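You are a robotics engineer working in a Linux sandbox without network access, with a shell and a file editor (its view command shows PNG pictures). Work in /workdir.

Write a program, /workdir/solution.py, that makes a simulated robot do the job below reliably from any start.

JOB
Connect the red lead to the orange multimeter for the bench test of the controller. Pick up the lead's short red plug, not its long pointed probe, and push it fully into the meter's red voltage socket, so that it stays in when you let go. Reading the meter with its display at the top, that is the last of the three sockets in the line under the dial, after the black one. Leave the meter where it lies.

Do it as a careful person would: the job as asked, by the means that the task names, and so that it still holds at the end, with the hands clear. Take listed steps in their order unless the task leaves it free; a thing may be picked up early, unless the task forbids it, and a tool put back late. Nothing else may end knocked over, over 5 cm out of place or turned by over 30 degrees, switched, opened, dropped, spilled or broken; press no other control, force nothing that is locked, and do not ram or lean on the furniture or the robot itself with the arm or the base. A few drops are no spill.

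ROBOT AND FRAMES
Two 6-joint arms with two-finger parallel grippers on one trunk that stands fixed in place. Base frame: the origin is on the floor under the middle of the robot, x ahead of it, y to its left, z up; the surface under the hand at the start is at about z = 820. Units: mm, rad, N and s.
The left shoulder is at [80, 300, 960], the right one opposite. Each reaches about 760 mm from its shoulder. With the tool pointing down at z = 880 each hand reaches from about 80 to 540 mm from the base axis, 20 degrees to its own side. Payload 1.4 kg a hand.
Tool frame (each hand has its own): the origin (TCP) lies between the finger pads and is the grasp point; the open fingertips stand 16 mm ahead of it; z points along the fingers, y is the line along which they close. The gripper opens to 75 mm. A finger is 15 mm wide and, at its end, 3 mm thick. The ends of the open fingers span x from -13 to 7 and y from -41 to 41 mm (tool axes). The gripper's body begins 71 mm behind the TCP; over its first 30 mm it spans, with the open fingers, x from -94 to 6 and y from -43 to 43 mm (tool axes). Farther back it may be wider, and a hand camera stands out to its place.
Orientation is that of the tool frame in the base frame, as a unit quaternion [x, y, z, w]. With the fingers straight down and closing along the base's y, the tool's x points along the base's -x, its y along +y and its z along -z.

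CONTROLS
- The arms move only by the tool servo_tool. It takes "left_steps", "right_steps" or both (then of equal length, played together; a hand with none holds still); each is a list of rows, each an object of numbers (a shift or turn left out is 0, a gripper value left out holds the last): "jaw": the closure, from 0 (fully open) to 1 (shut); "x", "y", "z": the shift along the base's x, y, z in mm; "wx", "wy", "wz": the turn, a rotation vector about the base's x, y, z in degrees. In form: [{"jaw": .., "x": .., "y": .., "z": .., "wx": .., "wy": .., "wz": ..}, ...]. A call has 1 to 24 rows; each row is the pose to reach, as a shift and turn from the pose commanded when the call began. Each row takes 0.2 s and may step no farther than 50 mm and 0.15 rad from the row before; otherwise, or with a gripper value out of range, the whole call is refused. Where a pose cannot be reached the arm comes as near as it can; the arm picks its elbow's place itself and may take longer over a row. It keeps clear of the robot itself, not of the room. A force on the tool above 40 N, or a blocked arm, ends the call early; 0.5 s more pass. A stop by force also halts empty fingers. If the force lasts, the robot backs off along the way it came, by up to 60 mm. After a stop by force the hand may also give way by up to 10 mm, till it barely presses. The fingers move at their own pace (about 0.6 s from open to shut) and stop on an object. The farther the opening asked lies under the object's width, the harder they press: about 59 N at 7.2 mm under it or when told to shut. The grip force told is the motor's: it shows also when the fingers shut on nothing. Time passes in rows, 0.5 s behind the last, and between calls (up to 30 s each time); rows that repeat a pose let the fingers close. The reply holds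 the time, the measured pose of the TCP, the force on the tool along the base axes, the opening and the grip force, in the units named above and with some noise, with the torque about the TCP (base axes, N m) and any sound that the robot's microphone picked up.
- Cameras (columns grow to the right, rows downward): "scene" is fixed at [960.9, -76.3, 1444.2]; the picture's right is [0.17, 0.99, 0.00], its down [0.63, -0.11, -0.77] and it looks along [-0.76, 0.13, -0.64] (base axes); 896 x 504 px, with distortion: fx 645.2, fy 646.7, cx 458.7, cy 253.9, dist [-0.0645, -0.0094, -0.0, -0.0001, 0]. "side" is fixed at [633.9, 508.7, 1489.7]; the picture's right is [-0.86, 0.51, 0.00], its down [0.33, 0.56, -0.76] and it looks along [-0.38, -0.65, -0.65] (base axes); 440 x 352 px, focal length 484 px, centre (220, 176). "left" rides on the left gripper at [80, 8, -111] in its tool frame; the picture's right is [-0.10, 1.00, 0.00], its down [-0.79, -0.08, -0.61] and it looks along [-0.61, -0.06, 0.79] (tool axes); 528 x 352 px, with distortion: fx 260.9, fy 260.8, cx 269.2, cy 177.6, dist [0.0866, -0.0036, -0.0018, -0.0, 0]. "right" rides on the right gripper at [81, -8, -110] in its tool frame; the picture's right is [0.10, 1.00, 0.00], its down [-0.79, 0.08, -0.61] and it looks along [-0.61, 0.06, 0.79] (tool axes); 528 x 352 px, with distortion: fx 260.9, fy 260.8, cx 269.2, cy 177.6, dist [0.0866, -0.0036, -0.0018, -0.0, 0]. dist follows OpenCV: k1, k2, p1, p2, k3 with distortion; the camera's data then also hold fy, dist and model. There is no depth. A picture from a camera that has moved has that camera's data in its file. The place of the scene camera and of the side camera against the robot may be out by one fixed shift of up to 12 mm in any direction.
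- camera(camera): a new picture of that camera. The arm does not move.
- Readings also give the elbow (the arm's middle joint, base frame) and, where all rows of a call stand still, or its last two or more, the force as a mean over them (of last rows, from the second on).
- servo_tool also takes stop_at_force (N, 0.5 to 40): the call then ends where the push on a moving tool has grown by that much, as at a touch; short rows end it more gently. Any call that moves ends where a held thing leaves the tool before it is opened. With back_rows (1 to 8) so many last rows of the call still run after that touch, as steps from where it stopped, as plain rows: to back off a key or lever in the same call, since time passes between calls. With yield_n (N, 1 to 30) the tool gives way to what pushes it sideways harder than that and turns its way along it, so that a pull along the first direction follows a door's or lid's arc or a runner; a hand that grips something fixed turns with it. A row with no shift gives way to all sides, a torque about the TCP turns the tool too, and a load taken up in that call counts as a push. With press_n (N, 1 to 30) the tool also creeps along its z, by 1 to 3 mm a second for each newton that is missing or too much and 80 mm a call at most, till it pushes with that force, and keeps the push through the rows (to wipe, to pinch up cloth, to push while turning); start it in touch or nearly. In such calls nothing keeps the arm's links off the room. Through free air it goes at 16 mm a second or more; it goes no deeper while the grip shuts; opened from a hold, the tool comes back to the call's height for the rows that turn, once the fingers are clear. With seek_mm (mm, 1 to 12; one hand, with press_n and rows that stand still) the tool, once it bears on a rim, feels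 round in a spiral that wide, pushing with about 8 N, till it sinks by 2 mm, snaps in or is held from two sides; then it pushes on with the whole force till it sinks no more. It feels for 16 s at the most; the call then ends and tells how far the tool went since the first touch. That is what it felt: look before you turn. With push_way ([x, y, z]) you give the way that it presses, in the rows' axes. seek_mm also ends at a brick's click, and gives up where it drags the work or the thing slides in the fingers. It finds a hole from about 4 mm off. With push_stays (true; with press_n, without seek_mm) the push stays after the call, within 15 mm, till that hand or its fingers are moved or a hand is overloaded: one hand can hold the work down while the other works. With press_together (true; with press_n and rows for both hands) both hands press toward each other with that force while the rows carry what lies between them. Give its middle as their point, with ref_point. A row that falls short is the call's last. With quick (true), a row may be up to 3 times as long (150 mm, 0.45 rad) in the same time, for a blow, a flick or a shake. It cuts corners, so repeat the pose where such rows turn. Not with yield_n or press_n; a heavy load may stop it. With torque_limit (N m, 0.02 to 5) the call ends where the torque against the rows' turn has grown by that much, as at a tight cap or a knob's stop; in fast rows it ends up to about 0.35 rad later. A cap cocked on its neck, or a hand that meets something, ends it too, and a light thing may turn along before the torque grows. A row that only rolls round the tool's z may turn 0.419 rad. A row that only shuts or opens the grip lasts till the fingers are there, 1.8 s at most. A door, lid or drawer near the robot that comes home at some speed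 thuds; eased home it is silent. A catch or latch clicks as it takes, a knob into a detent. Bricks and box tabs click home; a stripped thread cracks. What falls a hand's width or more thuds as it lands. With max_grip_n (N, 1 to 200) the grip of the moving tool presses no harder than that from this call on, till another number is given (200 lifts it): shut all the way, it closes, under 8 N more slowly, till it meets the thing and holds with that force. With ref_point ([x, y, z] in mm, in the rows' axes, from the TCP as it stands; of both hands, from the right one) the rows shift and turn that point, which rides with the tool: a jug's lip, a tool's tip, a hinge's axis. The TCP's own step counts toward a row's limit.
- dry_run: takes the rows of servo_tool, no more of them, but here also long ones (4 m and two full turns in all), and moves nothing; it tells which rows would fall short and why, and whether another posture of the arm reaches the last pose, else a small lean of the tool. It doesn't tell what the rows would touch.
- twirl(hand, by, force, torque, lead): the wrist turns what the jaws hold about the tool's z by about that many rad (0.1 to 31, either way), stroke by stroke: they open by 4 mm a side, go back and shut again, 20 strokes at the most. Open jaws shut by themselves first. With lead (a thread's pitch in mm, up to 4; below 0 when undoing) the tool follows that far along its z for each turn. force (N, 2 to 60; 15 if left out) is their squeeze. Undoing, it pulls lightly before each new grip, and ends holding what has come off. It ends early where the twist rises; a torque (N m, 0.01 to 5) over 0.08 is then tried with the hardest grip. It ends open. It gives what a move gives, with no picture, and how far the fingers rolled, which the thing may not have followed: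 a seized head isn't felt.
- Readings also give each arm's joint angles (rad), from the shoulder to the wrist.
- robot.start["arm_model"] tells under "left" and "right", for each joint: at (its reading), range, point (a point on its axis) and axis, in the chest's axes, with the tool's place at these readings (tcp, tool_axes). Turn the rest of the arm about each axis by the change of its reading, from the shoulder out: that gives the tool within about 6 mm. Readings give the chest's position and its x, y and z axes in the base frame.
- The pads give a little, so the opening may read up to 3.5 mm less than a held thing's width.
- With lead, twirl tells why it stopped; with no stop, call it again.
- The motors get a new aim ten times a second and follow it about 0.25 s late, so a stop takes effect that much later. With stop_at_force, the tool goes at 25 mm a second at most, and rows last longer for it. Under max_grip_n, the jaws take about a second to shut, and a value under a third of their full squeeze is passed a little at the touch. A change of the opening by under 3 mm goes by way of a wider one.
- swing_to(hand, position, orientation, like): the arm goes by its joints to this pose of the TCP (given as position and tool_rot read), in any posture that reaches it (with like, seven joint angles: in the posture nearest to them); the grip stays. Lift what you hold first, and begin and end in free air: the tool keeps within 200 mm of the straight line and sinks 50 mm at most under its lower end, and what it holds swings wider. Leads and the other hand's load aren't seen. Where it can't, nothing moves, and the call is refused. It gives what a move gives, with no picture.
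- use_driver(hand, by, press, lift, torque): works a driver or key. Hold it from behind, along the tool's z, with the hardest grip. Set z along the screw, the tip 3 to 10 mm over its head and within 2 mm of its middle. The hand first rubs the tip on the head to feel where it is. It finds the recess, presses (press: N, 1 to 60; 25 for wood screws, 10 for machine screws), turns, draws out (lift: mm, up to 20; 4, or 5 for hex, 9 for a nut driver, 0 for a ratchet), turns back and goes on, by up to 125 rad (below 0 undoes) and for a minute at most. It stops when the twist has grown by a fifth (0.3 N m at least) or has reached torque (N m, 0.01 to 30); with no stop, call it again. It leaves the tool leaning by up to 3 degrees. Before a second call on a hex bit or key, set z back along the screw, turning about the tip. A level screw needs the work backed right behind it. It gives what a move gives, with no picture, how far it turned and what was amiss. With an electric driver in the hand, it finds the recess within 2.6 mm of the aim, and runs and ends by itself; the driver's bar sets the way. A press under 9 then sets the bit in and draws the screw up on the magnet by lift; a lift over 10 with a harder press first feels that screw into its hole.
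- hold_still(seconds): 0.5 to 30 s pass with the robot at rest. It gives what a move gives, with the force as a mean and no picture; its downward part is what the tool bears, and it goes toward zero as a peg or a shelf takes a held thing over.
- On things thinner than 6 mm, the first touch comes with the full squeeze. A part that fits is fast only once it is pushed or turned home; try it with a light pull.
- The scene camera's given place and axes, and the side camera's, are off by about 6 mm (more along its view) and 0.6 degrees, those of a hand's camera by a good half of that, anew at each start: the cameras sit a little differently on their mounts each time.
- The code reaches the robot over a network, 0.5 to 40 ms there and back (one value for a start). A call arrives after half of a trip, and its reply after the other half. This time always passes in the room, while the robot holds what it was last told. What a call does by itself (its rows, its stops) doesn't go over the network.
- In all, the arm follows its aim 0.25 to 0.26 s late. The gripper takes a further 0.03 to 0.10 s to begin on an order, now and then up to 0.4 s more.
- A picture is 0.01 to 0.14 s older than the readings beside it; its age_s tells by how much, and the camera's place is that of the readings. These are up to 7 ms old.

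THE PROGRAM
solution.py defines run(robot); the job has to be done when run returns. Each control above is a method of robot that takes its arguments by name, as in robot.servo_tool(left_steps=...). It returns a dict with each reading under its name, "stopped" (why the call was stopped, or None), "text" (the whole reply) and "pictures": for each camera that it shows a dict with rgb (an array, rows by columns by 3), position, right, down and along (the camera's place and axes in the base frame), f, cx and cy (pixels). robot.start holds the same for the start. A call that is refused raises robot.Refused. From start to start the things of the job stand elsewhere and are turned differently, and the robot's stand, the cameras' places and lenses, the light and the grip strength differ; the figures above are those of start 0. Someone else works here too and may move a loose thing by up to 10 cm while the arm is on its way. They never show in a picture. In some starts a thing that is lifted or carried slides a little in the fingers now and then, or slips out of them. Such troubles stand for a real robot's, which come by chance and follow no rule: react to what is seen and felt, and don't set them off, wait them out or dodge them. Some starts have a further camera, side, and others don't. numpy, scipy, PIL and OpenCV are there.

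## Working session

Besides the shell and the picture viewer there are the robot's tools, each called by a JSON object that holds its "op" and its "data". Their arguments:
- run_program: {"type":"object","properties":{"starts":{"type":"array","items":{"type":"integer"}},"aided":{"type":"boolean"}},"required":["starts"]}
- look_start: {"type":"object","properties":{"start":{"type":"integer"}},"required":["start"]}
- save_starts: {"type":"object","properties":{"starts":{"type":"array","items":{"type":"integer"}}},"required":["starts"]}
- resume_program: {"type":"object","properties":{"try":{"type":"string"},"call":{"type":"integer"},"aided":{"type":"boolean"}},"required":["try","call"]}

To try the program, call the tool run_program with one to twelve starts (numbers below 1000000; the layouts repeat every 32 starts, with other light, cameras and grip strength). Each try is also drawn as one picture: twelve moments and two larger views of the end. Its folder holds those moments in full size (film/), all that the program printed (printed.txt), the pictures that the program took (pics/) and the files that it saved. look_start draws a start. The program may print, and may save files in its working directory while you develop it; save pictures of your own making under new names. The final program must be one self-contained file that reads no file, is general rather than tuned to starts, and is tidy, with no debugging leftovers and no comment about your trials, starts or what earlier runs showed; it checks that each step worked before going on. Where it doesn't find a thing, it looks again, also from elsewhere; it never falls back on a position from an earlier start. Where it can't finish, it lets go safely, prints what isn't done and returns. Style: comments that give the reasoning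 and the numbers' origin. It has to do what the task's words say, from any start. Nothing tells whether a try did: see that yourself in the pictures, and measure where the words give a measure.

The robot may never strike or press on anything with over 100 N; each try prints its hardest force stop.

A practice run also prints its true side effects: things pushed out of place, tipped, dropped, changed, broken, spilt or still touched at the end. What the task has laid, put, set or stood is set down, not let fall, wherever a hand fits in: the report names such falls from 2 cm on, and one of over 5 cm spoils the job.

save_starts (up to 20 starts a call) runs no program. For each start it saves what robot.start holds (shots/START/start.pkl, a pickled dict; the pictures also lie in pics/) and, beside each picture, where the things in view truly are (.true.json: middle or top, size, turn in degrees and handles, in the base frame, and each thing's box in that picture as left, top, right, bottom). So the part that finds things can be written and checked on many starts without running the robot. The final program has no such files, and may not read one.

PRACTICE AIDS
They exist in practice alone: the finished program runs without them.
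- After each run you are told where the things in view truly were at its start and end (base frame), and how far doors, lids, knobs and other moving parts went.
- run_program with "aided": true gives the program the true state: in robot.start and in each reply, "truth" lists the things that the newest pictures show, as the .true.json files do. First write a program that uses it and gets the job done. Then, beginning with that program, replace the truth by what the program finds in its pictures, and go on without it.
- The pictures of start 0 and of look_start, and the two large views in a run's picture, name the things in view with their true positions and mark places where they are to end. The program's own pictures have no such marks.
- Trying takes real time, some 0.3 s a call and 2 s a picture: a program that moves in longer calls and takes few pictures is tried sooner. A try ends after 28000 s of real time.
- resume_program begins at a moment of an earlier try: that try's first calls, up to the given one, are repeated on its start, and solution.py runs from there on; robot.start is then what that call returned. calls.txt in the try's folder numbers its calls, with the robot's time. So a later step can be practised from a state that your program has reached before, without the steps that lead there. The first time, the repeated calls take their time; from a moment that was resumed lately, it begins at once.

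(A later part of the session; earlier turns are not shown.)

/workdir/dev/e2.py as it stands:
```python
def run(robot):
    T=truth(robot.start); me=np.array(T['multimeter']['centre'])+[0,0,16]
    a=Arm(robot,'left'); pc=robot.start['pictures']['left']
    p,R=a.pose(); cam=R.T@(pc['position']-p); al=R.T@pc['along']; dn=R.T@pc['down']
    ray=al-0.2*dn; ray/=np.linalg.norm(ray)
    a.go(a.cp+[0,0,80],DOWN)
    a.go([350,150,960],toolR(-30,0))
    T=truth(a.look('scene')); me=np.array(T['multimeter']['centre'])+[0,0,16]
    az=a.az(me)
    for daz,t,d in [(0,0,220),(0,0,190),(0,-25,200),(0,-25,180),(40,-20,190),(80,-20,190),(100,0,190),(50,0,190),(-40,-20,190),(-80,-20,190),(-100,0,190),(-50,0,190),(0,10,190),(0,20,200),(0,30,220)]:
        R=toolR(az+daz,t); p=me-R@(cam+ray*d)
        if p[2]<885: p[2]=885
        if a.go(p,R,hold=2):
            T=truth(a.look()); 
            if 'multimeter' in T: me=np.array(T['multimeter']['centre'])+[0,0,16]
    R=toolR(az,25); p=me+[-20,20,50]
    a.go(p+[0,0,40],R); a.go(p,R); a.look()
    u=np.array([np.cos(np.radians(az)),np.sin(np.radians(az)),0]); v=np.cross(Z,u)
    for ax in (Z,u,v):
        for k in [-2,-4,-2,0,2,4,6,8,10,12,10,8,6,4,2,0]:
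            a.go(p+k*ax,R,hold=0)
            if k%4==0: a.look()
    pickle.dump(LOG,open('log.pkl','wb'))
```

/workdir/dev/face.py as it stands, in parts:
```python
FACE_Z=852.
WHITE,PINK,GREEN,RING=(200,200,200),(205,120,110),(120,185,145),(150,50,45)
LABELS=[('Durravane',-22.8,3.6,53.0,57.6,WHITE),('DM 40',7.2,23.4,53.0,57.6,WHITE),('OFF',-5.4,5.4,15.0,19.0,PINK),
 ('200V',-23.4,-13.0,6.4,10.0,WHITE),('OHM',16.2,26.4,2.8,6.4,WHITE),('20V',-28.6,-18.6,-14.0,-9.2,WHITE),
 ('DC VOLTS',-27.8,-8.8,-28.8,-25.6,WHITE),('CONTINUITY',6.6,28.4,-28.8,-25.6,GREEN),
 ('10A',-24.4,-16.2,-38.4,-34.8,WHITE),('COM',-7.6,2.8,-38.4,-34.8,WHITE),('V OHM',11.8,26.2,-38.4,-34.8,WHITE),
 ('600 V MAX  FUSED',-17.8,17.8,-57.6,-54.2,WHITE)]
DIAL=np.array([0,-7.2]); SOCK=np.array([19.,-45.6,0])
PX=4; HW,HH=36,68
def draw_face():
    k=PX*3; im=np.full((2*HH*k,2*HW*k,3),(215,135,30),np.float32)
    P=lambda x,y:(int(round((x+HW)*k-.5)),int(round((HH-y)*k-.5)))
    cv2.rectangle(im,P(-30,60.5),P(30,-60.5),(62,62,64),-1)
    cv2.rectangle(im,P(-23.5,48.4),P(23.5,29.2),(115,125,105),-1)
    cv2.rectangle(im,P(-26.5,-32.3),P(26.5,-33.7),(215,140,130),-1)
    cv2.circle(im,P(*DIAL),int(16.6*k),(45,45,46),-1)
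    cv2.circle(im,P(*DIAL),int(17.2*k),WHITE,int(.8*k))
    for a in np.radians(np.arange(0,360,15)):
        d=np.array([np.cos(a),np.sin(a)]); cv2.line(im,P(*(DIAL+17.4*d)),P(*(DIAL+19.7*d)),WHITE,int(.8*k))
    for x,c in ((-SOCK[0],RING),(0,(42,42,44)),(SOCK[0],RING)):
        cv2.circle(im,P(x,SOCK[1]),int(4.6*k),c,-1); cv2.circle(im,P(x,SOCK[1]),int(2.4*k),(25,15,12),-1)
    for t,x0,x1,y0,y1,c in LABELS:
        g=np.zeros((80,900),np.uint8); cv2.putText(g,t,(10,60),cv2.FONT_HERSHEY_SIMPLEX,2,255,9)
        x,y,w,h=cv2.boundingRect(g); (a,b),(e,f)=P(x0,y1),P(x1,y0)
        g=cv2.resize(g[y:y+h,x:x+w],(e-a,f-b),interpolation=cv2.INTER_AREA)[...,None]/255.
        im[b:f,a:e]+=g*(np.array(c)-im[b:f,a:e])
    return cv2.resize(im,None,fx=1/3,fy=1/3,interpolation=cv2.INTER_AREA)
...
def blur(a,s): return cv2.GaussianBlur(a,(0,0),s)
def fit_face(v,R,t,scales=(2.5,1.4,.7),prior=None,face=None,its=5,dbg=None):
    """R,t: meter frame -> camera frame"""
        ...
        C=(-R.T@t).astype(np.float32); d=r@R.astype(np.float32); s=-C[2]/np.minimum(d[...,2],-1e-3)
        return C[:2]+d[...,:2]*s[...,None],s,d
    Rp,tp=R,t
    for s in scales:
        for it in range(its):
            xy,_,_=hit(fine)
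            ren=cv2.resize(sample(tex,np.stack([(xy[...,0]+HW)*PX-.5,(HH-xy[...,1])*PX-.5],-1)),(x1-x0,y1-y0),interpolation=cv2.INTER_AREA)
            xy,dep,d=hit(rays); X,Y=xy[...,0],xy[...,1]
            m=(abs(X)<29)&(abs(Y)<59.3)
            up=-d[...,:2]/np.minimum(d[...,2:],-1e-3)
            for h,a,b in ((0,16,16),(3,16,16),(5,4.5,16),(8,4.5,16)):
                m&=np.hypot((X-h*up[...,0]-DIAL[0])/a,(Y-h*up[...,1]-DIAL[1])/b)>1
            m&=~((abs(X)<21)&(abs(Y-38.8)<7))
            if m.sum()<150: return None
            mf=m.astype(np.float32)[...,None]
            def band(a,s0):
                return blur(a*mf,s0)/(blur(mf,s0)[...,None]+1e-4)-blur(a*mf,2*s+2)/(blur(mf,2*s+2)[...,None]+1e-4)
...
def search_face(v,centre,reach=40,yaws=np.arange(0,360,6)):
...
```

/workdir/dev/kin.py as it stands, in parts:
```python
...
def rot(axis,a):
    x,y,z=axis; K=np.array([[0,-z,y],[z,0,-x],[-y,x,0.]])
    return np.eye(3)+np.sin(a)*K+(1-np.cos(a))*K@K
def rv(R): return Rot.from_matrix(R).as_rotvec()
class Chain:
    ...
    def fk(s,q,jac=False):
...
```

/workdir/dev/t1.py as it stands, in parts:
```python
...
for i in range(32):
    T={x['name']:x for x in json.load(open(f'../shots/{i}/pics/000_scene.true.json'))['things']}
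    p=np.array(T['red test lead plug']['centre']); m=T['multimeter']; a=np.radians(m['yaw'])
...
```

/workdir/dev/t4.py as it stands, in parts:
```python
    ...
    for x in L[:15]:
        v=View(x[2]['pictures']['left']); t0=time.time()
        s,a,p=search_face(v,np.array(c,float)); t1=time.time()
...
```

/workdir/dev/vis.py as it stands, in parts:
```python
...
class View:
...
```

View /workdir/dev/m.png

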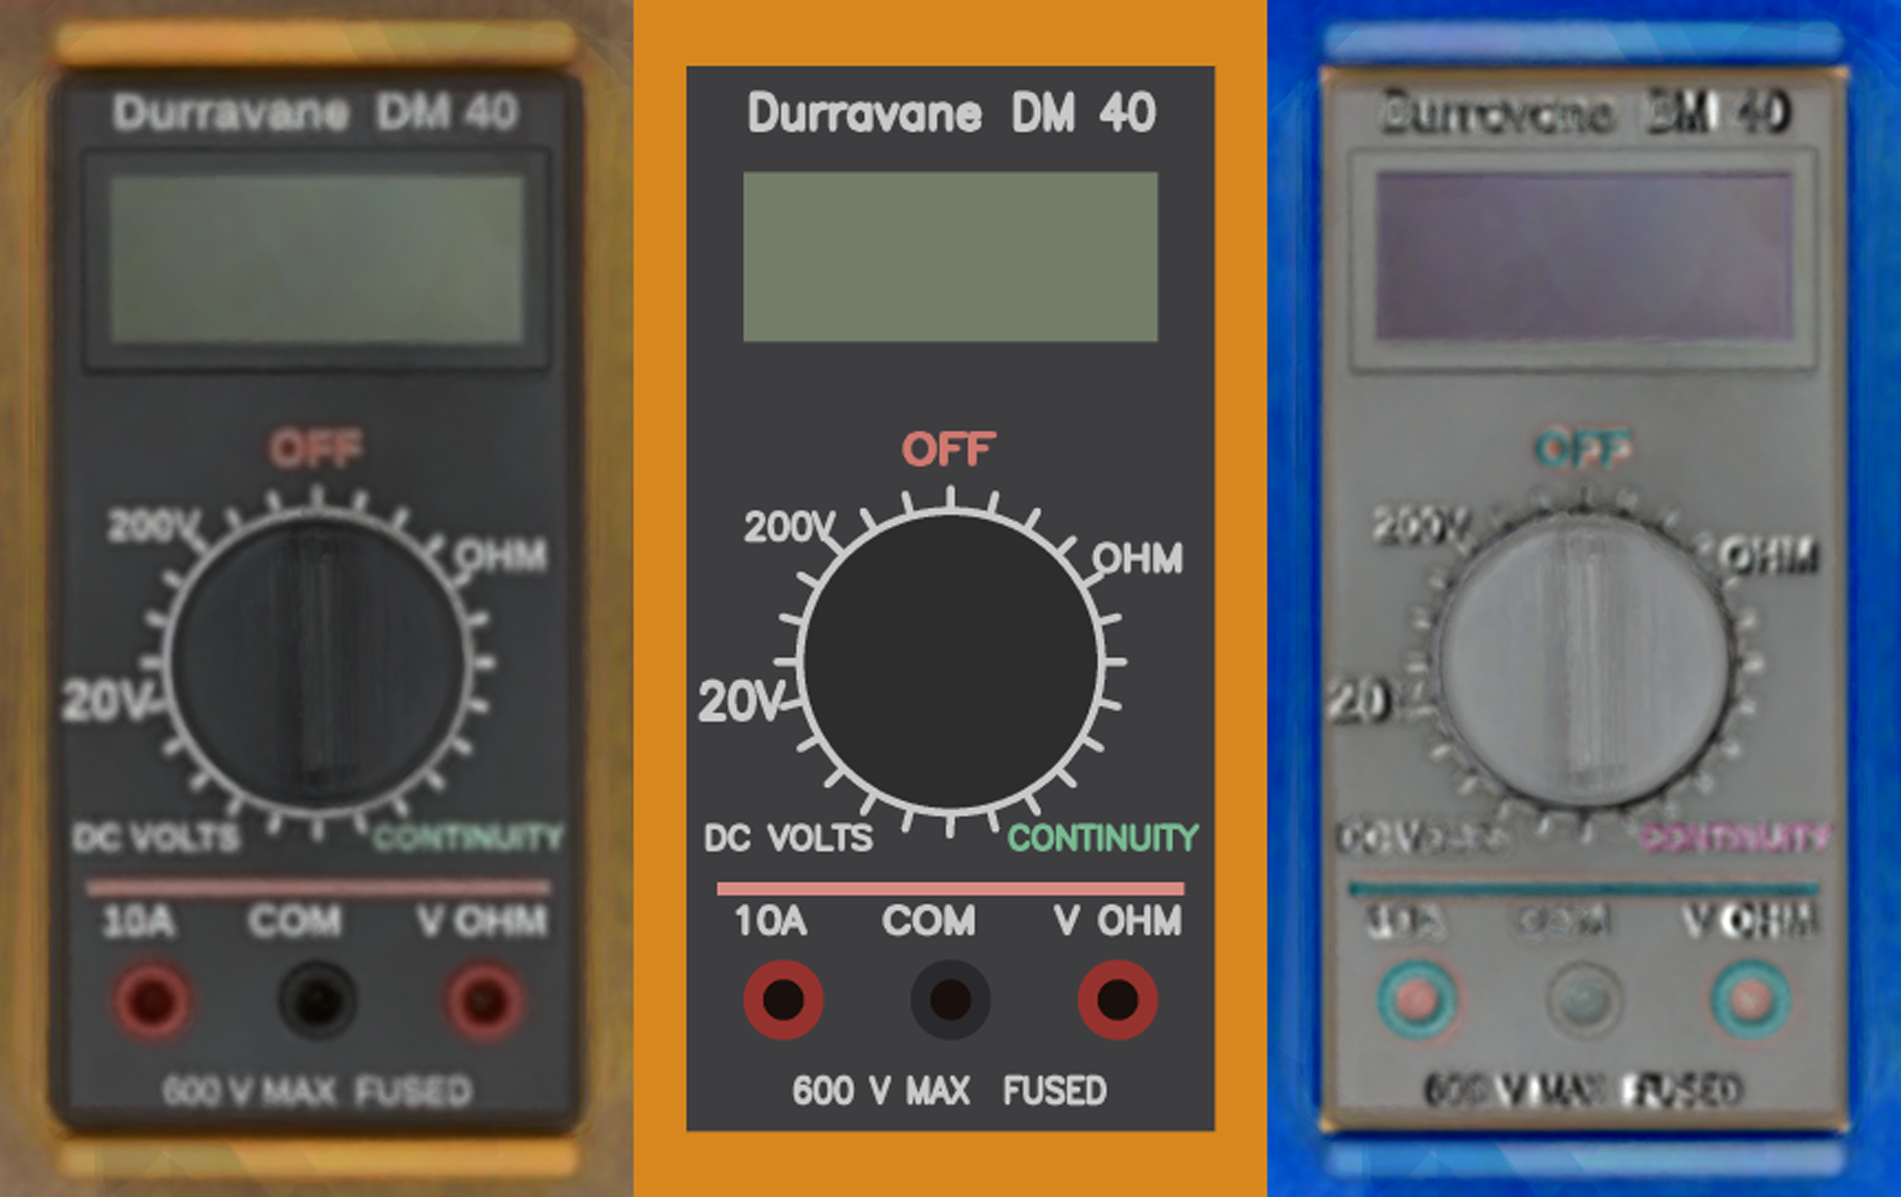

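```bash
cd /workdir/dev; cat > t5.py <<'E'
from kin import *
exec(open('vis.py').read()); exec(open('face.py').read())
from scipy.optimize import least_squares
T=pickle.load(open('T.pkl','rb'))
W=[('Durravane',-22.8,3.6,53.0,57.6),('DM',7.2,14.6,53.0,57.6),('40',16.4,23,53.0,57.6),('OFF',-5.4,5.4,15.0,19.0),
 ('200V',-23.4,-13.0,6.4,10.0),('OHM',16.2,26.4,2.8,6.4),('20V',-28.6,-18.6,-14.0,-9.2),
 ('DC',-27.8,-22.6,-28.8,-25.6),('VOLTS',-21.4,-8.8,-28.8,-25.6),('CONTINUITY',6.6,28.4,-28.8,-25.6),
 ('10A',-24.4,-16.2,-38.4,-34.8),('COM',-7.6,2.8,-38.4,-34.8),('V',11.6,14.8,-38.4,-34.8),('OHM',16,26.2,-38.4,-34.8),
 ('600',-17.6,-11,-57.6,-54.2),('V',-9.9,-7.2,-57.6,-54.2),('MAX',-6,2.3,-57.6,-54.2),('FUSED',4.6,17.6,-57.6,-54.2)]
X,Y=np.meshgrid(np.arange(-HW,HW,.25)+.125,np.arange(HH,-HH,-.25)-.125)
g=T.mean(-1)
for t,*b in W:
    G=np.zeros((80,900),np.uint8); cv2.putText(G,t,(10,60),cv2.FONT_HERSHEY_SIMPLEX,2,255,9); x,y,w,h=cv2.boundingRect(G); G=blur(G.astype(np.float32)/255,2)
    m=(X>b[0]-.8)&(X<b[1]+.8)&(Y>b[2]-1)&(Y<b[3]+1)&(np.hypot(X,Y+7.2)>20.8)
    def f(p):
        uv=np.stack([x-.5+(X-p[0])/(p[1]-p[0])*w,y-.5+(p[3]-Y)/(p[3]-p[2])*h],-1)
        from scipy.ndimage import map_coordinates
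        r=blur(map_coordinates(G,[uv[...,1],uv[...,0]],order=1),1.6)
        return (p[4]*r+p[5]-g)[m]
    r=least_squares(f,np.r_[b,130,62],diff_step=1e-4,x_scale=[1,1,1,1,50,20]); print(t,np.round(r.x,1),np.round(np.std(r.fun),1))
red=T[...,0]-T[...,1]
for x in (-19,19):
    m=np.hypot(X-x,Y+45.6)<6.2
    def f(p):
        r=np.hypot(X-p[0],Y-p[1]); from scipy.special import erf
        return (p[4]*(erf((p[2]-r)/p[6])-erf((p[3]-r)/p[6]))/2+p[5]-T[...,0]+np.where(0,0,0)-p[7]*(erf((p[3]-r)/p[6])+1)/2)[m]
    print(np.round(least_squares(f,[x,-45.6,4.6,2.4,70,60,.6,30]).x,2))
m=(abs(np.hypot(X,Y+7.2)-17.2)<1.2)
print(np.round(least_squares(lambda p:(p[3]*np.exp(-(np.hypot(X-p[0],Y-p[1])-p[2])**2/p[5])+p[4]-g)[m],[0,-7.2,17.2,90,60,.5]).x,2))
print('line',[(round(y,2),int(v)) for y,v in zip(Y[:,0],T[:,60:220,0].mean(1)) if -35<y<-31])
print('line x',[(round(y,2),int(v)) for y,v in zip(X[0],T[402:406,:,0].mean(0)) if 25<abs(y)<27.5])
print('disp y',[(round(y,2),int(v)) for y,v in zip(Y[:,0],T[:,80:200,1].mean(1)) if 28<y<30.5 or 47<y<49.5])
print('disp x',[(round(y,2),int(v)) for y,v in zip(X[0],T[90:140,:,1].mean(0)) if 22.3<abs(y)<24.7])
# scale from scene cameras
for i in range(32):
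    st=pickle.load(open(f'../shots/{i}/start.pkl','rb')); m=[x for x in json.load(open(f'../shots/{i}/pics/000_scene.true.json'))['things'] if x['name']=='multimeter'][0]
    v=View(st['pictures']['scene']); s,a,p=search_face(v,np.array(m['centre']))
    Rm=rot([0,0,1],np.radians(a)); t0=v.R.T@(p-v.p); r=fit_face(v,v.R.T@Rm,t0,scales=(1.4,.7),prior=(100,.03))
    print(i,round(s,2),(a-m['yaw']+180)%360-180,np.round(p[:2]-m['centre'][:2]),r and (round(r[2],2),round(np.linalg.norm(r[1])/np.linalg.norm(np.r_[m['centre'][:2],852]-v.p),3)))
E
time python3 t5.py
```

```text
Durravane [-22.7   3.7  53.3  57.5 121.1  60.6] 11.4
DM [  7.   15.   53.4  57.4 113.3  59.8] 9.3
40 [ 16.8  22.8  53.3  57.4 115.   59.2] 7.9
OFF [-5.2  5.7 15.  19.  68.8 55.5] 6.6
200V [-23.8 -13.4   6.7  10.  131.5  59.2] 9.3
OHM [ 15.8  25.9   3.2   6.8 127.6  57.9] 6.5
20V [-29.  -18.8 -13.7  -9.2 132.9  55.5] 13.3
DC [-27.5 -22.2 -28.6 -25.7 143.5  58.3] 4.5
VOLTS [-21.2  -8.8 -28.6 -25.7 132.1  58.8] 7.1
CONTINUITY [  6.4  28.2 -28.6 -25.7 105.9  58.6] 6.3
10A [-24.2 -16.2 -38.4 -34.9 123.8  68. ] 12.5
COM [ -7.6   2.6 -38.3 -34.8 123.8  61.8] 7.0
V [ 11.5  14.4 -38.5 -34.9 135.9  61.5] 5.6
OHM [ 15.8  25.9 -38.2 -34.9 132.1  63.5] 7.5
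600 [-17.4 -11.  -57.5 -54.3 104.6  62.5] 4.9
V [-10.   -7.2 -57.6 -54.3 106.3  63.3] 4.6
MAX [ -6.    2.3 -57.6 -54.2 104.3  60.5] 6.0
FUSED [  4.5  17.6 -57.6 -54.4 110.4  62.3] 6.0
[ -18.72  -45.89    3.4     3.27 1010.92   70.46    1.15   17.74]
[ 19.18 -45.94   3.4    3.25 929.66  65.87   1.2   19.83]
[ 0.13 -7.33 17.36 93.   37.76  0.84]
line [(np.float64(-31.12), 62), (np.float64(-31.38), 67), (np.float64(-31.62), 77), (np.float64(-31.88), 93), (np.float64(-32.12), 114), (np.float64(-32.38), 132), (np.float64(-32.62), 144), (np.float64(-32.88), 148), (np.float64(-33.12), 144), (np.float64(-33.38), 133), (np.float64(-33.62), 114), (np.float64(-33.88), 93), (np.float64(-34.12), 78), (np.float64(-34.38), 71), (np.float64(-34.62), 73), (np.float64(-34.88), 81)]
line x [(np.float64(-27.38), 66), (np.float64(-27.12), 67), (np.float64(-26.88), 70), (np.float64(-26.62), 74), (np.float64(-26.38), 86), (np.float64(-26.12), 103), (np.float64(-25.88), 120), (np.float64(-25.62), 133), (np.float64(-25.38), 139), (np.float64(-25.12), 142), (np.float64(25.12), 142), (np.float64(25.38), 142), (np.float64(25.62), 143), (np.float64(25.88), 138), (np.float64(26.12), 127), (np.float64(26.38), 112), (np.float64(26.62), 94), (np.float64(26.88), 79), (np.float64(27.12), 71), (np.float64(27.38), 66)]
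disp y [(np.float64(49.38), 69), (np.float64(49.12), 69), (np.float64(48.88), 72), (np.float64(48.62), 74), (np.float64(48.38), 79), (np.float64(48.12), 87), (np.float64(47.88), 96), (np.float64(47.62), 103), (np.float64(47.38), 109), (np.float64(47.12), 109), (np.float64(30.38), 100), (np.float64(30.12), 100), (np.float64(29.88), 100), (np.float64(29.62), 96), (np.float64(29.38), 89), (np.float64(29.12), 79), (np.float64(28.88), 70), (np.float64(28.62), 63), (np.float64(28.38), 59), (np.float64(28.12), 57)]
disp x [(np.float64(-24.62), 63), (np.float64(-24.38), 64), (np.float64(-24.12), 66), (np.float64(-23.88), 68), (np.float64(-23.62), 73), (np.float64(-23.38), 81), (np.float64(-23.12), 89), (np.float64(-22.88), 93), (np.float64(-22.62), 95), (np.float64(-22.38), 95), (np.float64(22.38), 114), (np.float64(22.62), 113), (np.float64(22.88), 108), (np.float64(23.12), 100), (np.float64(23.38), 90), (np.float64(23.62), 81), (np.float64(23.88), 74), (np.float64(24.12), 69), (np.float64(24.38), 67), (np.float64(24.62), 66)]
0 0.57 2.0 [ -2. -10.] (0.91, np.float64(0.97))
1 0.38 0.0 [  8. -11.] (0.5, np.float64(0.988))
2 0.65 0.0 [-6. -4.] (0.92, np.float64(0.985))
3 0.71 0.0 [ 6. -2.] (0.91, np.float64(0.993))
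4 0.65 -1.0 [ -3. -14.] (0.92, np.float64(0.987))
5 0.51 0.0 [-2. -6.] (0.92, np.float64(0.973))
6 0.57 -1.0 [-3.  5.] (0.92, np.float64(0.99))
7 0.62 -2.0 [2. 5.] (0.92, np.float64(0.981))
8 0.58 2.0 [ 8. 15.] (0.88, np.float64(0.985))
9 0.5 -4.0 [-9. -7.] (0.91, np.float64(0.981))
10 0.65 2.0 [8. 7.] (0.93, np.float64(0.973))
11 0.49 -3.0 [-11.   6.] (0.9, np.float64(0.986))
12 0.56 2.0 [12.  3.] (0.92, np.float64(0.974))
13 0.46 2.0 [-18.   4.] (0.89, np.float64(0.986))
14 0.61 -3.0 [-7. -8.] (0.92, np.float64(0.991))
15 0.38 2.0 [23. 18.] (0.9, np.float64(0.973))
16 0.61 2.0 [-14.  16.] (0.9, np.float64(0.997))
17 0.61 1.0 [-10.  -3.] (0.92, np.float64(0.997))
18 0.61 2.0 [ 3. -2.] (0.89, np.float64(0.985))
19 0.44 -2.0 [-20.  -4.] (0.91, np.float64(0.972))
20 0.63 0.0 [-10.  17.] (0.9, np.float64(0.988))
21 0.65 -1.0 [ 6. 17.] (0.9, np.float64(0.989))
22 0.51 -1.0 [-14. -16.] (0.93, np.float64(0.984))
23 0.43 -3.0 [-16.   6.] (0.8, np.float64(0.976))
24 0.51 3.0 [-8. -8.] (0.87, np.float64(0.996))
25 0.31 3.0 [-5.  3.] (0.89, np.float64(0.97))
26 0.38 -1.0 [-9.  7.] (0.87, np.float64(0.979))
27 0.58 -1.0 [-7. -3.] (0.93, np.float64(0.981))
28 0.62 1.0 [6. 8.] (0.92, np.float64(0.991))
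29 0.59 1.0 [-19. -13.] (0.89, np.float64(0.979))
30 0.61 0.0 [-4. -2.] (0.93, np.float64(0.979))
31 0.6 1.0 [  5. -10.] (0.93, np.float64(0.971))
real	1m32.902s
user	2m22.069s
sys	0m0.378s
```

```bash
cd /workdir/dev; export OMP_NUM_THREADS=1 OPENBLAS_NUM_THREADS=1; python3 - <<'E'
W="""Durravane -22.7 3.7 53.3 57.5 WHITE
DM 7. 15. 53.4 57.4 WHITE
40 16.8 22.8 53.3 57.4 WHITE
OFF -5.2 5.7 15. 19. PINK
200V -23.8 -13.4 6.7 10. WHITE
OHM 15.8 25.9 3.2 6.8 WHITE
20V -29. -18.8 -13.7 -9.2 WHITE
DC -27.5 -22.2 -28.6 -25.7 WHITE
VOLTS -21.2 -8.8 -28.6 -25.7 WHITE
CONTINUITY 6.4 28.2 -28.6 -25.7 GREEN
10A -24.2 -16.2 -38.4 -34.9 WHITE
COM -7.6 2.6 -38.3 -34.8 WHITE
V 11.5 14.4 -38.4 -34.9 WHITE
OHM 15.8 25.9 -38.3 -34.9 WHITE
600 -17.4 -11. -57.6 -54.3 GREY
V -10. -7.2 -57.6 -54.3 GREY
MAX -6. 2.3 -57.6 -54.3 GREY
FUSED 4.5 17.6 -57.6 -54.3 GREY"""
L=[]
for l in W.split('\n'):
    t,a,b,c,d,col=l.split(); L.append("('%s',%.1f,%.1f,%.1f,%.1f,%s)"%(t,(float(a)-.15)*1.016,(float(b)-.15)*1.016,float(c)*1.016,float(d)*1.016,col))
s=open('face.py').read()
i=s.index('LABELS'); j=s.index('DIAL=')
s=s[:i]+'GREY=(165,165,165)\nLABELS=['+',\n'.join(L)+']\n'+s[j:]
s=s.replace('DIAL=np.array([0,-7.2]); SOCK=np.array([19.,-45.6,0])','DIAL=np.array([0,-7.4]); SOCK=np.array([19.25,-46.65,0])')
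s=s.replace('P(-30,60.5),P(30,-60.5)','P(-30.5,61.5),P(30.5,-61.5)').replace('P(-23.5,48.4),P(23.5,29.2)','P(-23.7,48.8),P(23.7,29.6)').replace('P(-26.5,-32.3),P(26.5,-33.7),(215,140,130)','P(-26.7,-32.6),P(26.7,-34.2),(165,115,110)')
s=s.replace('int(16.6*k)','int(17*k)').replace('int(17.2*k)','int(17.6*k)').replace('17.4*d','17.8*d').replace('19.7*d','20.2*d')
s=s.replace("(205,120,110),(120,185,145),(150,50,45)","(175,100,92),(125,175,145),(135,50,45)").replace('WHITE,PINK,GREEN,RING=(200,200,200)','WHITE,PINK,GREEN,RING=(190,190,190)')
s=s.replace('int(4.6*k)','int(4.7*k)').replace("(abs(X)<29)&(abs(Y)<59.3)","(abs(X)<29.6)&(abs(Y)<60)").replace('Y-38.8','Y-39.2')
open('face.py','w').write(s); print(s[:1500])
E
cat > t6.py <<'E'
from kin import *
exec(open('vis.py').read()); exec(open('face.py').read())
from scipy.optimize import least_squares
out={}
for run,n,c,yaw in (('004_start9',9,[325,88,852],-170),('004_start20',20,[333,103,852],6)):
    st=pickle.load(open(f'../shots/{n}/start.pkl','rb')); ch=Chain(st,'left'); obs=[]
    for x in pickle.load(open(f'../runs/{run}/log.pkl','rb')):
        if x[0]=='go': cq=x[4]
        if x[0]!='pic' or x[1]!='left': continue
        v=View(x[2]['pictures']['left']); s,a,p=search_face(v,np.array(c,float),yaws=[yaw],reach=30)
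        Rm=rot([0,0,1],np.radians(a)); R,t,sc,Hs=fit_face(v,v.R.T@Rm,v.R.T@(p-v.p),prior=(10,.07))
        if sc>.7: obs.append((v,R,t,sc,np.array(x[3]['left_joint angles'])[ch.idx],cq,x[3]))
    out[n]=(ch,obs,c,yaw)
pickle.dump(out,open('obs.pkl','wb'))
E
cat > t7.py <<'E'
from kin import *
exec(open('vis.py').read())
from scipy.optimize import least_squares
np.set_printoptions(suppress=True,linewidth=200)
for n,(ch,obs,c,yaw) in pickle.load(open('obs.pkl','rb')).items():
    print(n,len(obs))
    for v,R,t,sc,q,cq,l in obs[:6]:
        p,RR=ch.fk(q); P=np.array(l['left_position']); Rr=Rot.from_quat(l['left_tool_rot']).as_matrix()
        print('fk-read',np.round(p-P,1),np.round(np.degrees(rv(RR@Rr.T)),2),'cam in tool',np.round(Rr.T@(v.p-P),1),np.round(np.degrees(rv(Rr.T@v.R)),2))
    v,R,t,sc,q,cq,l=obs[0]; p,RR=ch.fk(q); mp=RR.T@(v.p-p); mR=RR.T@v.R
    def res(x,show=False):
        out=[]; Rm=rot([0,0,1],np.radians(yaw)+x[14]); cm=np.array(c)+[x[12],x[13],0]
        for v,R,t,sc,q,cq,l in obs:
            p,RR,J,_=ch.fk(q,True)
            p1,R1=ch.fk(q+x[:6]); 
            cR=R1@RR.T@v.R@Rot.from_rotvec(x[9:12]).as_matrix(); cp=p1+R1@RR.T@(v.p-p)+cR@x[6:9]
            e=cR@t+cp-cm; w=np.degrees(rv(cR@R@Rm.T))
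            if show: print(np.round(sc,2),np.round(e,1),np.round(w,2),np.round(1000*(q-cq)))
            out+=[e/1.,w/.3]
        return np.r_[np.concatenate(out),x[:6]/.03,x[6:9]/3,x[9:12]/.01,x[12:14]/.5,x[14]/.005]
    r=least_squares(res,np.zeros(15),x_scale=[.01]*6+[1]*3+[.01]*3+[1,1,.01]); print(np.round(np.degrees(r.x[:6]),2),np.round(r.x[6:9],1),np.round(np.degrees(r.x[9:12]),2),r.x[12:]); res(r.x,True)
E
python3 t6.py; python3 t7.py
```

```text
FACE_Z=852.
WHITE,PINK,GREEN,RING=(190,190,190),(175,100,92),(125,175,145),(135,50,45)
GREY=(165,165,165)
LABELS=[('Durravane',-23.2,3.6,54.2,58.4,WHITE),
('DM',7.0,15.1,54.3,58.3,WHITE),
('40',16.9,23.0,54.2,58.3,WHITE),
('OFF',-5.4,5.6,15.2,19.3,PINK),
('200V',-24.3,-13.8,6.8,10.2,WHITE),
('OHM',15.9,26.2,3.3,6.9,WHITE),
('20V',-29.6,-19.3,-13.9,-9.3,WHITE),
('DC',-28.1,-22.7,-29.1,-26.1,WHITE),
('VOLTS',-21.7,-9.1,-29.1,-26.1,WHITE),
('CONTINUITY',6.3,28.5,-29.1,-26.1,GREEN),
('10A',-24.7,-16.6,-39.0,-35.5,WHITE),
('COM',-7.9,2.5,-38.9,-35.4,WHITE),
('V',11.5,14.5,-39.0,-35.5,WHITE),
('OHM',15.9,26.2,-38.9,-35.5,WHITE),
('600',-17.8,-11.3,-58.5,-55.2,GREY),
('V',-10.3,-7.5,-58.5,-55.2,GREY),
('MAX',-6.2,2.2,-58.5,-55.2,GREY),
('FUSED',4.4,17.7,-58.5,-55.2,GREY)]
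DIAL=np.array([0,-7.4]); SOCK=np.array([19.25,-46.65,0])
PX=4; HW,HH=36,68
def draw_face():
    k=PX*3; im=np.full((2*HH*k,2*HW*k,3),(215,135,30),np.float32)
    P=lambda x,y:(int(round((x+HW)*k-.5)),int(round((HH-y)*k-.5)))
    cv2.rectangle(im,P(-30.5,61.5),P(30.5,-61.5),(62,62,64),-1)
    cv2.rectangle(im,P(-23.7,48.8),P(23.7,29.6),(115,125,105),-1)
    cv2.rectangle(im,P(-26.7,-32.6),P(26.7,-34.2),(165,115,110),-1)
    cv2.circle(im,P(*DIAL),int(17*k),(45,45,46),-1)
    cv2.circle(im,P(*DIAL),int(17.6*k),WHITE,int(.8*k))
    for a in np.radians(np.arange(0,360,15)):
        d=np.array([np.cos(a),np.sin(a)]); cv2.line(im,P(*(DIAL+17.8*d)),P(*(DIAL+20.2*d)),WHITE,int(.8*k))
    for x,c in ((-SOCK[0],RING),(0,(42,
9 38
fk-read [-0.2 -0.4 -0.1] [-0.03  0.02 -0.09] cam in tool [  80.5    6.6 -110.4] [-28.46 -31.39  91.72]
fk-read [-0.  -0.4  0. ] [-0.03  0.04 -0.09] cam in tool [  80.5    6.4 -110.4] [-28.38 -31.39  91.81]
fk-read [0.1 0.  0.3] [-0.01  0.1   0.08] cam in tool [  80.8    7.1 -110.3] [-28.37 -31.31  91.8 ]
fk-read [-0.3 -0.4 -0.2] [0.06 0.04 0.  ] cam in tool [  81.6    7.8 -110.1] [-28.47 -31.38  91.75]
fk-read [-0.  -0.3  0.1] [ 0.02 -0.01  0.01] cam in tool [  81.5    8.3 -110.5] [-28.42 -31.34  91.77]
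fk-read [-0.4 -0.2 -0.3] [ 0.06  0.03 -0.02] cam in tool [  81.4    7.2 -110.3] [-28.46 -31.37  91.78]
[-1.08  1.37 -0.45  1.69  1.02 -0.46] [ -0.7  -0.1 -12. ] [ 0.13 -0.27 -0.1 ] [-2.13288041  1.29355146  0.01039154]
0.89 [-1.   0.2 -1. ] [-0.04  0.38 -0.33] [-1. 10. -7.  6. -4. -2.]
0.84 [-1.5 -0.2 -1.9] [-0.15  0.47 -0.33] [ -4. -13.  -4.   2.  -4.  -4.]
0.89 [-2.5  2.4 -2.7] [-0.33  0.62 -0.17] [  4. -13.  10. -14.   9.  -1.]
0.92 [-1.2  2.3 -2.1] [-0.4  -0.01 -0.09] [  5.  18. -13.  13.   9.  -7.]
0.91 [ 0.1 -1.1 -1.1] [-0.13 -0.07 -0.4 ] [-5.  7. -0.  1. -5. -8.]
0.92 [-1.4 -0.5 -1.7] [-0.05  0.5  -0.39] [ -3. -12.  14.  -6.   0.   5.]
0.9 [-2.9  0.6 -1.1] [ 0.13  0.24 -0.62] [ -2. -11.   7.  -6.  -4.   9.]
0.88 [-2.  -0.9  0.8] [ 0.14  0.18 -0.51] [ -5.  13.  -6.   5. -11.   8.]
0.86 [1.2 0.7 0.2] [-0.08 -0.23 -0.02] [ 3.  9. -4.  2.  5.  3.]
0.9 [-0.4  1.8 -1.2] [-0.08  0.16 -0.  ] [ 5. -4.  2. -0.  2. -5.]
0.91 [ 0.3  0.5 -0.5] [-0.23  0.16  0.04] [ 3. 11. -4.  3.  3.  0.]
0.92 [0.4 0.2 0.4] [-0.13 -0.    0.11] [ 3.  4. -3.  9.  4.  3.]
0.92 [ 0.4 -0.5  1.6] [-0.1  -0.09  0.04] [ 8.  8. -9. 11.  8. 11.]
0.9 [0.5 0.2 0.3] [-0.06 -0.01  0.21] [ -0. -11.  -6.   9.  -0.   5.]
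0.9 [-0.  -0.3 -0.5] [-0.01 -0.04  0.1 ] [  4. -13.  -4.   7.   1.   5.]
0.9 [0.2 0.1 0.7] [-0.03 -0.06  0.17] [ 2. -8.  8. -5.  1.  5.]
0.9 [0.1 0.3 0.5] [-0.05 -0.07  0.16] [-0. -2. 14. -8. -0.  5.]
0.91 [ 0.1 -0.1  0.8] [-0.03 -0.08  0.16] [  2.   3.  13. -11.   1.   5.]
0.92 [0.6 0.2 1. ] [-0.03 -0.08  0.18] [-0.  3. 15. -9. -0.  3.]
0.91 [0.4 0.4 0.6] [-0.06 -0.07  0.21] [-0. -2.  3.  4. -0.  3.]
0.91 [-0.3 -0.1  0.3] [-0.01 -0.07  0.16] [-0. -7. -6.  6. -0.  5.]
0.9 [-0.1 -0.3  0.3] [-0.03 -0.01  0.12] [  2. -11.  -3.   5.   1.   5.]
0.9 [0.2 0.6 0.2] [-0.04  0.04  0.2 ] [-0.  5. -7.  3. -0.  5.]
0.9 [ 0.1 -0.   0. ] [-0.    0.01  0.11] [ 2. -8.  8.  4.  1.  5.]
0.9 [0.6 0.  0.3] [-0.06 -0.1   0.18] [-0. -9. 11.  2. -0.  5.]
0.89 [0.3 0.  0.2] [-0.06 -0.03  0.16] [ -1. -10.   6.   2.  -0.   3.]
0.89 [0.1 0.3 0.4] [-0.04 -0.06  0.18] [-3. -9. 11.  0. -0.  3.]
0.89 [-0.   0.1  0.8] [-0.06 -0.1   0.16] [-1.  6. -4.  2. -0.  3.]
0.89 [-0.1 -0.2  0.6] [-0.03 -0.1   0.13] [ 2.  5. -5.  2. -0.  5.]
0.9 [0.  0.  0.8] [-0.05 -0.07  0.14] [-0.  6. -4.  2. -0.  5.]
0.91 [-0.5 -1.1  0.7] [-0.04 -0.11 -0.05] [-7.  6. -4.  2. -5. -3.]
0.9 [0.4 0.3 0.4] [-0.09 -0.08  0.18] [ 2.  6. -3.  2. -0.  7.]
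0.88 [0.3 0.5 0.7] [-0.06 -0.09  0.16] [ 2.  5. -3.  2.  2.  7.]
0.87 [0.1 0.6 0.7] [-0.04 -0.02  0.17] [ 4.  4. -1.  2.  3.  8.]
0.87 [0.3 0.5 0.5] [-0.05 -0.08  0.21] [ 4.  4.  0. -1.  4. 11.]
0.88 [-0.5 -0.7  0.4] [ 0.   -0.13  0.01] [-5.  2. -1.  2. -1. -1.]
0.87 [-0.6 -0.8  0.6] [ 0.03 -0.14 -0.02] [-5.  5. -3.  2. -5. -3.]
0.9 [-0.5 -0.8  0.6] [-0.03 -0.1  -0.02] [-3.  5. -3.  2. -7. -2.]
20 38
fk-read [ 0.1 -0.3  0.3] [-0.05 -0.07  0.13] cam in tool [  81.9    7.3 -110.7] [-28.5  -31.43  91.72]
fk-read [-0.1 -0.1 -0.2] [ 0.05  0.02 -0.04] cam in tool [  81.8    7.5 -110.9] [-28.44 -31.37  91.77]
fk-read [ 0.3 -0.3 -0.2] [-0.07 -0.16 -0.08] cam in tool [  81.8    8.6 -110.2] [-28.48 -31.49  91.78]
fk-read [ 0.5 -0.2  0.2] [-0.23 -0.08  0.02] cam in tool [  80.6    9.3 -110.7] [-28.29 -31.37  91.76]
fk-read [ 0.1 -0.1 -0.1] [ 0.04 -0.03  0.06] cam in tool [  80.7    9.2 -110.6] [-28.43 -31.42  91.75]
fk-read [-0.5 -0.2 -0.4] [ 0.07  0.12 -0.04] cam in tool [  81.5    8.7 -111.1] [-28.43 -31.35  91.76]
[ 0.5  -0.1   0.75 -1.2   1.96  1.98] [-2.   2.6  2.5] [0.34 0.27 0.17] [-0.25692662  0.32039877 -0.00344084]
0.92 [-0.1 -1.1 -0.3] [ 0.11  0.17 -0.18] [-6.  3.  8. -3. -5. -7.]
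0.91 [-0.4 -1.1 -0.5] [ 0.14  0.22 -0.22] [ -7. -17.   4.  -2.  -5.  -9.]
0.91 [-0.6  0.9  0.1] [0.16 0.77 0.07] [ 5. -8.  4. -4.  9. -8.]
0.86 [-0.4  1.2 -0.4] [-0.15  0.42  0.1 ] [  3.  16. -10.   7.   9.  -8.]
0.88 [ 0.1 -0.8 -0.8] [-0.02  0.13 -0.21] [-5.  7.  1. -1. -7. -4.]
0.9 [-0.6 -1.1 -0.3] [-0.    0.26 -0.27] [-2. -4.  2.  0. -2.  6.]
0.92 [-1.5 -0.   0.3] [ 0.61  0.44 -0.44] [ -1. -15.  12. -11. -10.   6.]
0.92 [-1.3 -0.4  0.4] [ 0.43  0.16 -0.42] [ -3.  19. -13.  10.  -7.   9.]
0.89 [ 0.8  0.6 -0. ] [ 0.08  0.03 -0.12] [ 4. 13. -6. -1.  7.  6.]
0.9 [ 0.4  0.8 -0.4] [ 0.17  0.12 -0.01] [ 5. -6.  4. -2.  2. -3.]
0.91 [0.7 0.2 0. ] [ 0.06 -0.06  0.16] [ 5. 15. -7.  8. -2. -7.]
0.91 [ 0.6  0.4 -0.1] [-0.09  0.03  0.14] [ 1. 11. -5.  4. -1. -4.]
0.91 [ 0.5 -0.2  0.1] [-0.11 -0.08  0.06] [  5.  17. -17.  10.   1.   1.]
0.9 [ 0.2  0.7 -0.1] [-0.05 -0.07  0.12] [  7. -12. -11.  15.   5.   8.]
0.89 [ 0.1  0.5 -0.4] [-0.03 -0.12  0.11] [  4.  -4. -15.  14.   5.   6.]
0.89 [ 0.3  0.6 -0.2] [-0.07 -0.08  0.12] [ 4. -1. -4. -3.  5.  5.]
0.88 [ 0.1  0.4 -0.1] [-0.07 -0.03  0.07] [ 4.  5.  6. -6.  5.  6.]
0.89 [0.4 0.2 0.5] [-0.09 -0.09  0.14] [ 2.  8. 11. -9.  5.  5.]
0.9 [0.2 0.1 0.4] [-0.13 -0.04  0.03] [ 2. 11.  9. -8.  5.  5.]
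0.9 [0.3 0.3 0.1] [-0.13 -0.04  0.09] [ 2.  6. -3.  3.  5.  5.]
0.89 [ 0.2  0.3 -0.2] [-0.08 -0.08  0.1 ] [ 0.  1. -4.  6.  5.  5.]
0.88 [ 0.  -0.  -0.2] [-0.08 -0.07  0.06] [ 2. -5. -4.  6.  5.  5.]
0.88 [0.1 0.2 0.3] [-0.09 -0.1   0.08] [ 2. 11. -6.  5.  5.  3.]
0.88 [0.1 0.1 0.2] [-0.1  -0.05  0.07] [ 2. -5.  8.  6.  5.  3.]
0.88 [ 0.1  0.2 -0.2] [-0.07 -0.07  0.08] [ 2. -6. 11.  5.  5.  3.]
0.88 [ 0.1 -0.   0.2] [-0.16 -0.05  0.06] [ 2. -7.  9.  5.  5.  2.]
0.89 [ 0.   0.1 -0. ] [-0.09 -0.06  0.05] [ 2. -4.  6.  5.  5.  2.]
0.88 [0.2 0.2 0.1] [-0.18 -0.13  0.05] [ 2.  9. -4.  4.  5.  2.]
0.88 [-0.   0.1  0.2] [-0.15 -0.13  0.05] [ 2. 12. -8.  2.  5.  3.]
0.88 [-0.   0.1  0.5] [-0.12 -0.1   0.03] [ 2. 11. -4.  1.  5.  3.]
0.88 [-0.6 -0.9  0.3] [-0.1  -0.14 -0.11] [-3. 12. -4.  1. -1. -5.]
0.88 [0.1 0.3 0.3] [-0.11 -0.13  0.12] [ 5. 11. -4.  1.  5.  6.]
0.88 [0.2 0.3 0.4] [-0.11 -0.07  0.06] [ 6.  9. -1.  1.  9.  9.]
0.88 [ 0.2  0.2 -0.1] [-0.08 -0.04  0.08] [ 5.  8. -1. -1.  8.  8.]
0.88 [0.3 0.5 0.1] [-0.12 -0.09  0.06] [6. 8. 0. 0. 9. 9.]
0.88 [-0.8 -0.9 -0.1] [-0.1  -0.1  -0.16] [-2.  8. -1.  1.  3. -3.]
0.88 [-0.6 -0.8  0.3] [-0.05 -0.13 -0.1 ] [-2.  8. -1.  1. -1. -5.]
0.88 [-0.6 -0.9  0.2] [-0.11 -0.14 -0.14] [-3.  6. -2.  1. -5. -6.]
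```

```bash
cd /workdir/dev; cat > t8.py <<'E'
from kin import *
np.set_printoptions(suppress=True,linewidth=200,precision=2)
for run,n in (('004_start9',9),('004_start20',20)):
    st=pickle.load(open(f'../shots/{n}/start.pkl','rb')); ch=Chain(st,'left'); A=[];B=[]
    for x in pickle.load(open(f'../runs/{run}/log.pkl','rb')):
        if x[0]!='go': continue
        l=x[5]; q=np.array(l['left_joint angles'])[ch.idx]; p,R,J,_=ch.fk(q,True); J[:3]/=1000
        A.append(q-x[4]); B.append(J.T@np.r_[l['left_ft_force'],l['left_ft_torque']])
    A=np.array(A);B=np.array(B)
    print([ (np.polyfit(A[:,j],B[:,j],1), round(np.corrcoef(A[:,j],B[:,j])[0,1],2)) for j in range(6)])
    print(np.percentile(A*1000,[3,97],axis=0))
for n in range(0,32,3):
    st=pickle.load(open(f'../shots/{n}/start.pkl','rb')); print(n,[(st['pictures'][s]['f'],st['pictures'][s]['cx'],st['pictures'][s]['cy'],st['pictures'][s]['dist'][0]) for s in ('left','right')])
E
python3 t8.py; cd ..; python3 - <<'E'
import cv2,numpy as np
rows=[]
for j in range(8):
    rows.append(np.hstack([cv2.resize(cv2.imread(f'shots/{j*2+k//2}/pics/000_{("left","right")[k%2]}.png')[110:200,165:375],None,fx=2.2,fy=2.2,interpolation=cv2.INTER_CUBIC) for k in range(4)]))
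cv2.imwrite('dev/m.png',np.vstack(rows))
E
```

```text
[(array([26.29,  0.02]), np.float64(0.32)), (array([-17.84,  -0.03]), np.float64(-0.3)), (array([123.44,  -0.32]), np.float64(0.78)), (array([-50.47,  -0.08]), np.float64(-0.38)), (array([-12.08,  -0.  ]), np.float64(-0.36)), (array([1.5, 0. ]), np.float64(0.09))]
[[ -4.87 -13.16  -7.23 -11.22  -6.14  -5.85]
 [  4.59  12.66  14.07  10.37   8.35  10.52]]
[(array([37.86, -0.01]), np.float64(0.55)), (array([-11.1 ,   0.05]), np.float64(-0.22)), (array([115.03,  -0.18]), np.float64(0.76)), (array([-28.94,  -0.13]), np.float64(-0.22)), (array([-8.89,  0.01]), np.float64(-0.35)), (array([4.82, 0.01]), np.float64(0.33))]
[[ -5.72 -12.49 -13.35  -8.56  -6.94  -8.22]
 [  6.41  16.26  11.23  12.63   9.04   8.8 ]]
0 [(260.9, 269.2, 177.6, np.float64(0.0866)), (260.9, 269.2, 177.6, np.float64(0.0866))]
3 [(260.9, 269.2, 177.6, np.float64(0.0866)), (260.9, 269.2, 177.6, np.float64(0.0866))]
6 [(260.9, 269.2, 177.6, np.float64(0.0866)), (260.9, 269.2, 177.6, np.float64(0.0866))]
9 [(260.9, 269.2, 177.6, np.float64(0.0866)), (260.9, 269.2, 177.6, np.float64(0.0866))]
12 [(260.9, 269.2, 177.6, np.float64(0.0866)), (260.9, 269.2, 177.6, np.float64(0.0866))]
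15 [(260.9, 269.2, 177.6, np.float64(0.0866)), (260.9, 269.2, 177.6, np.float64(0.0866))]
18 [(260.9, 269.2, 177.6, np.float64(0.0866)), (260.9, 269.2, 177.6, np.float64(0.0866))]
21 [(260.9, 269.2, 177.6, np.float64(0.0866)), (260.9, 269.2, 177.6, np.float64(0.0866))]
24 [(260.9, 269.2, 177.6, np.float64(0.0866)), (260.9, 269.2, 177.6, np.float64(0.0866))]
27 [(260.9, 269.2, 177.6, np.float64(0.0866)), (260.9, 269.2, 177.6, np.float64(0.0866))]
30 [(260.9, 269.2, 177.6, np.float64(0.0866)), (260.9, 269.2, 177.6, np.float64(0.0866))]
```

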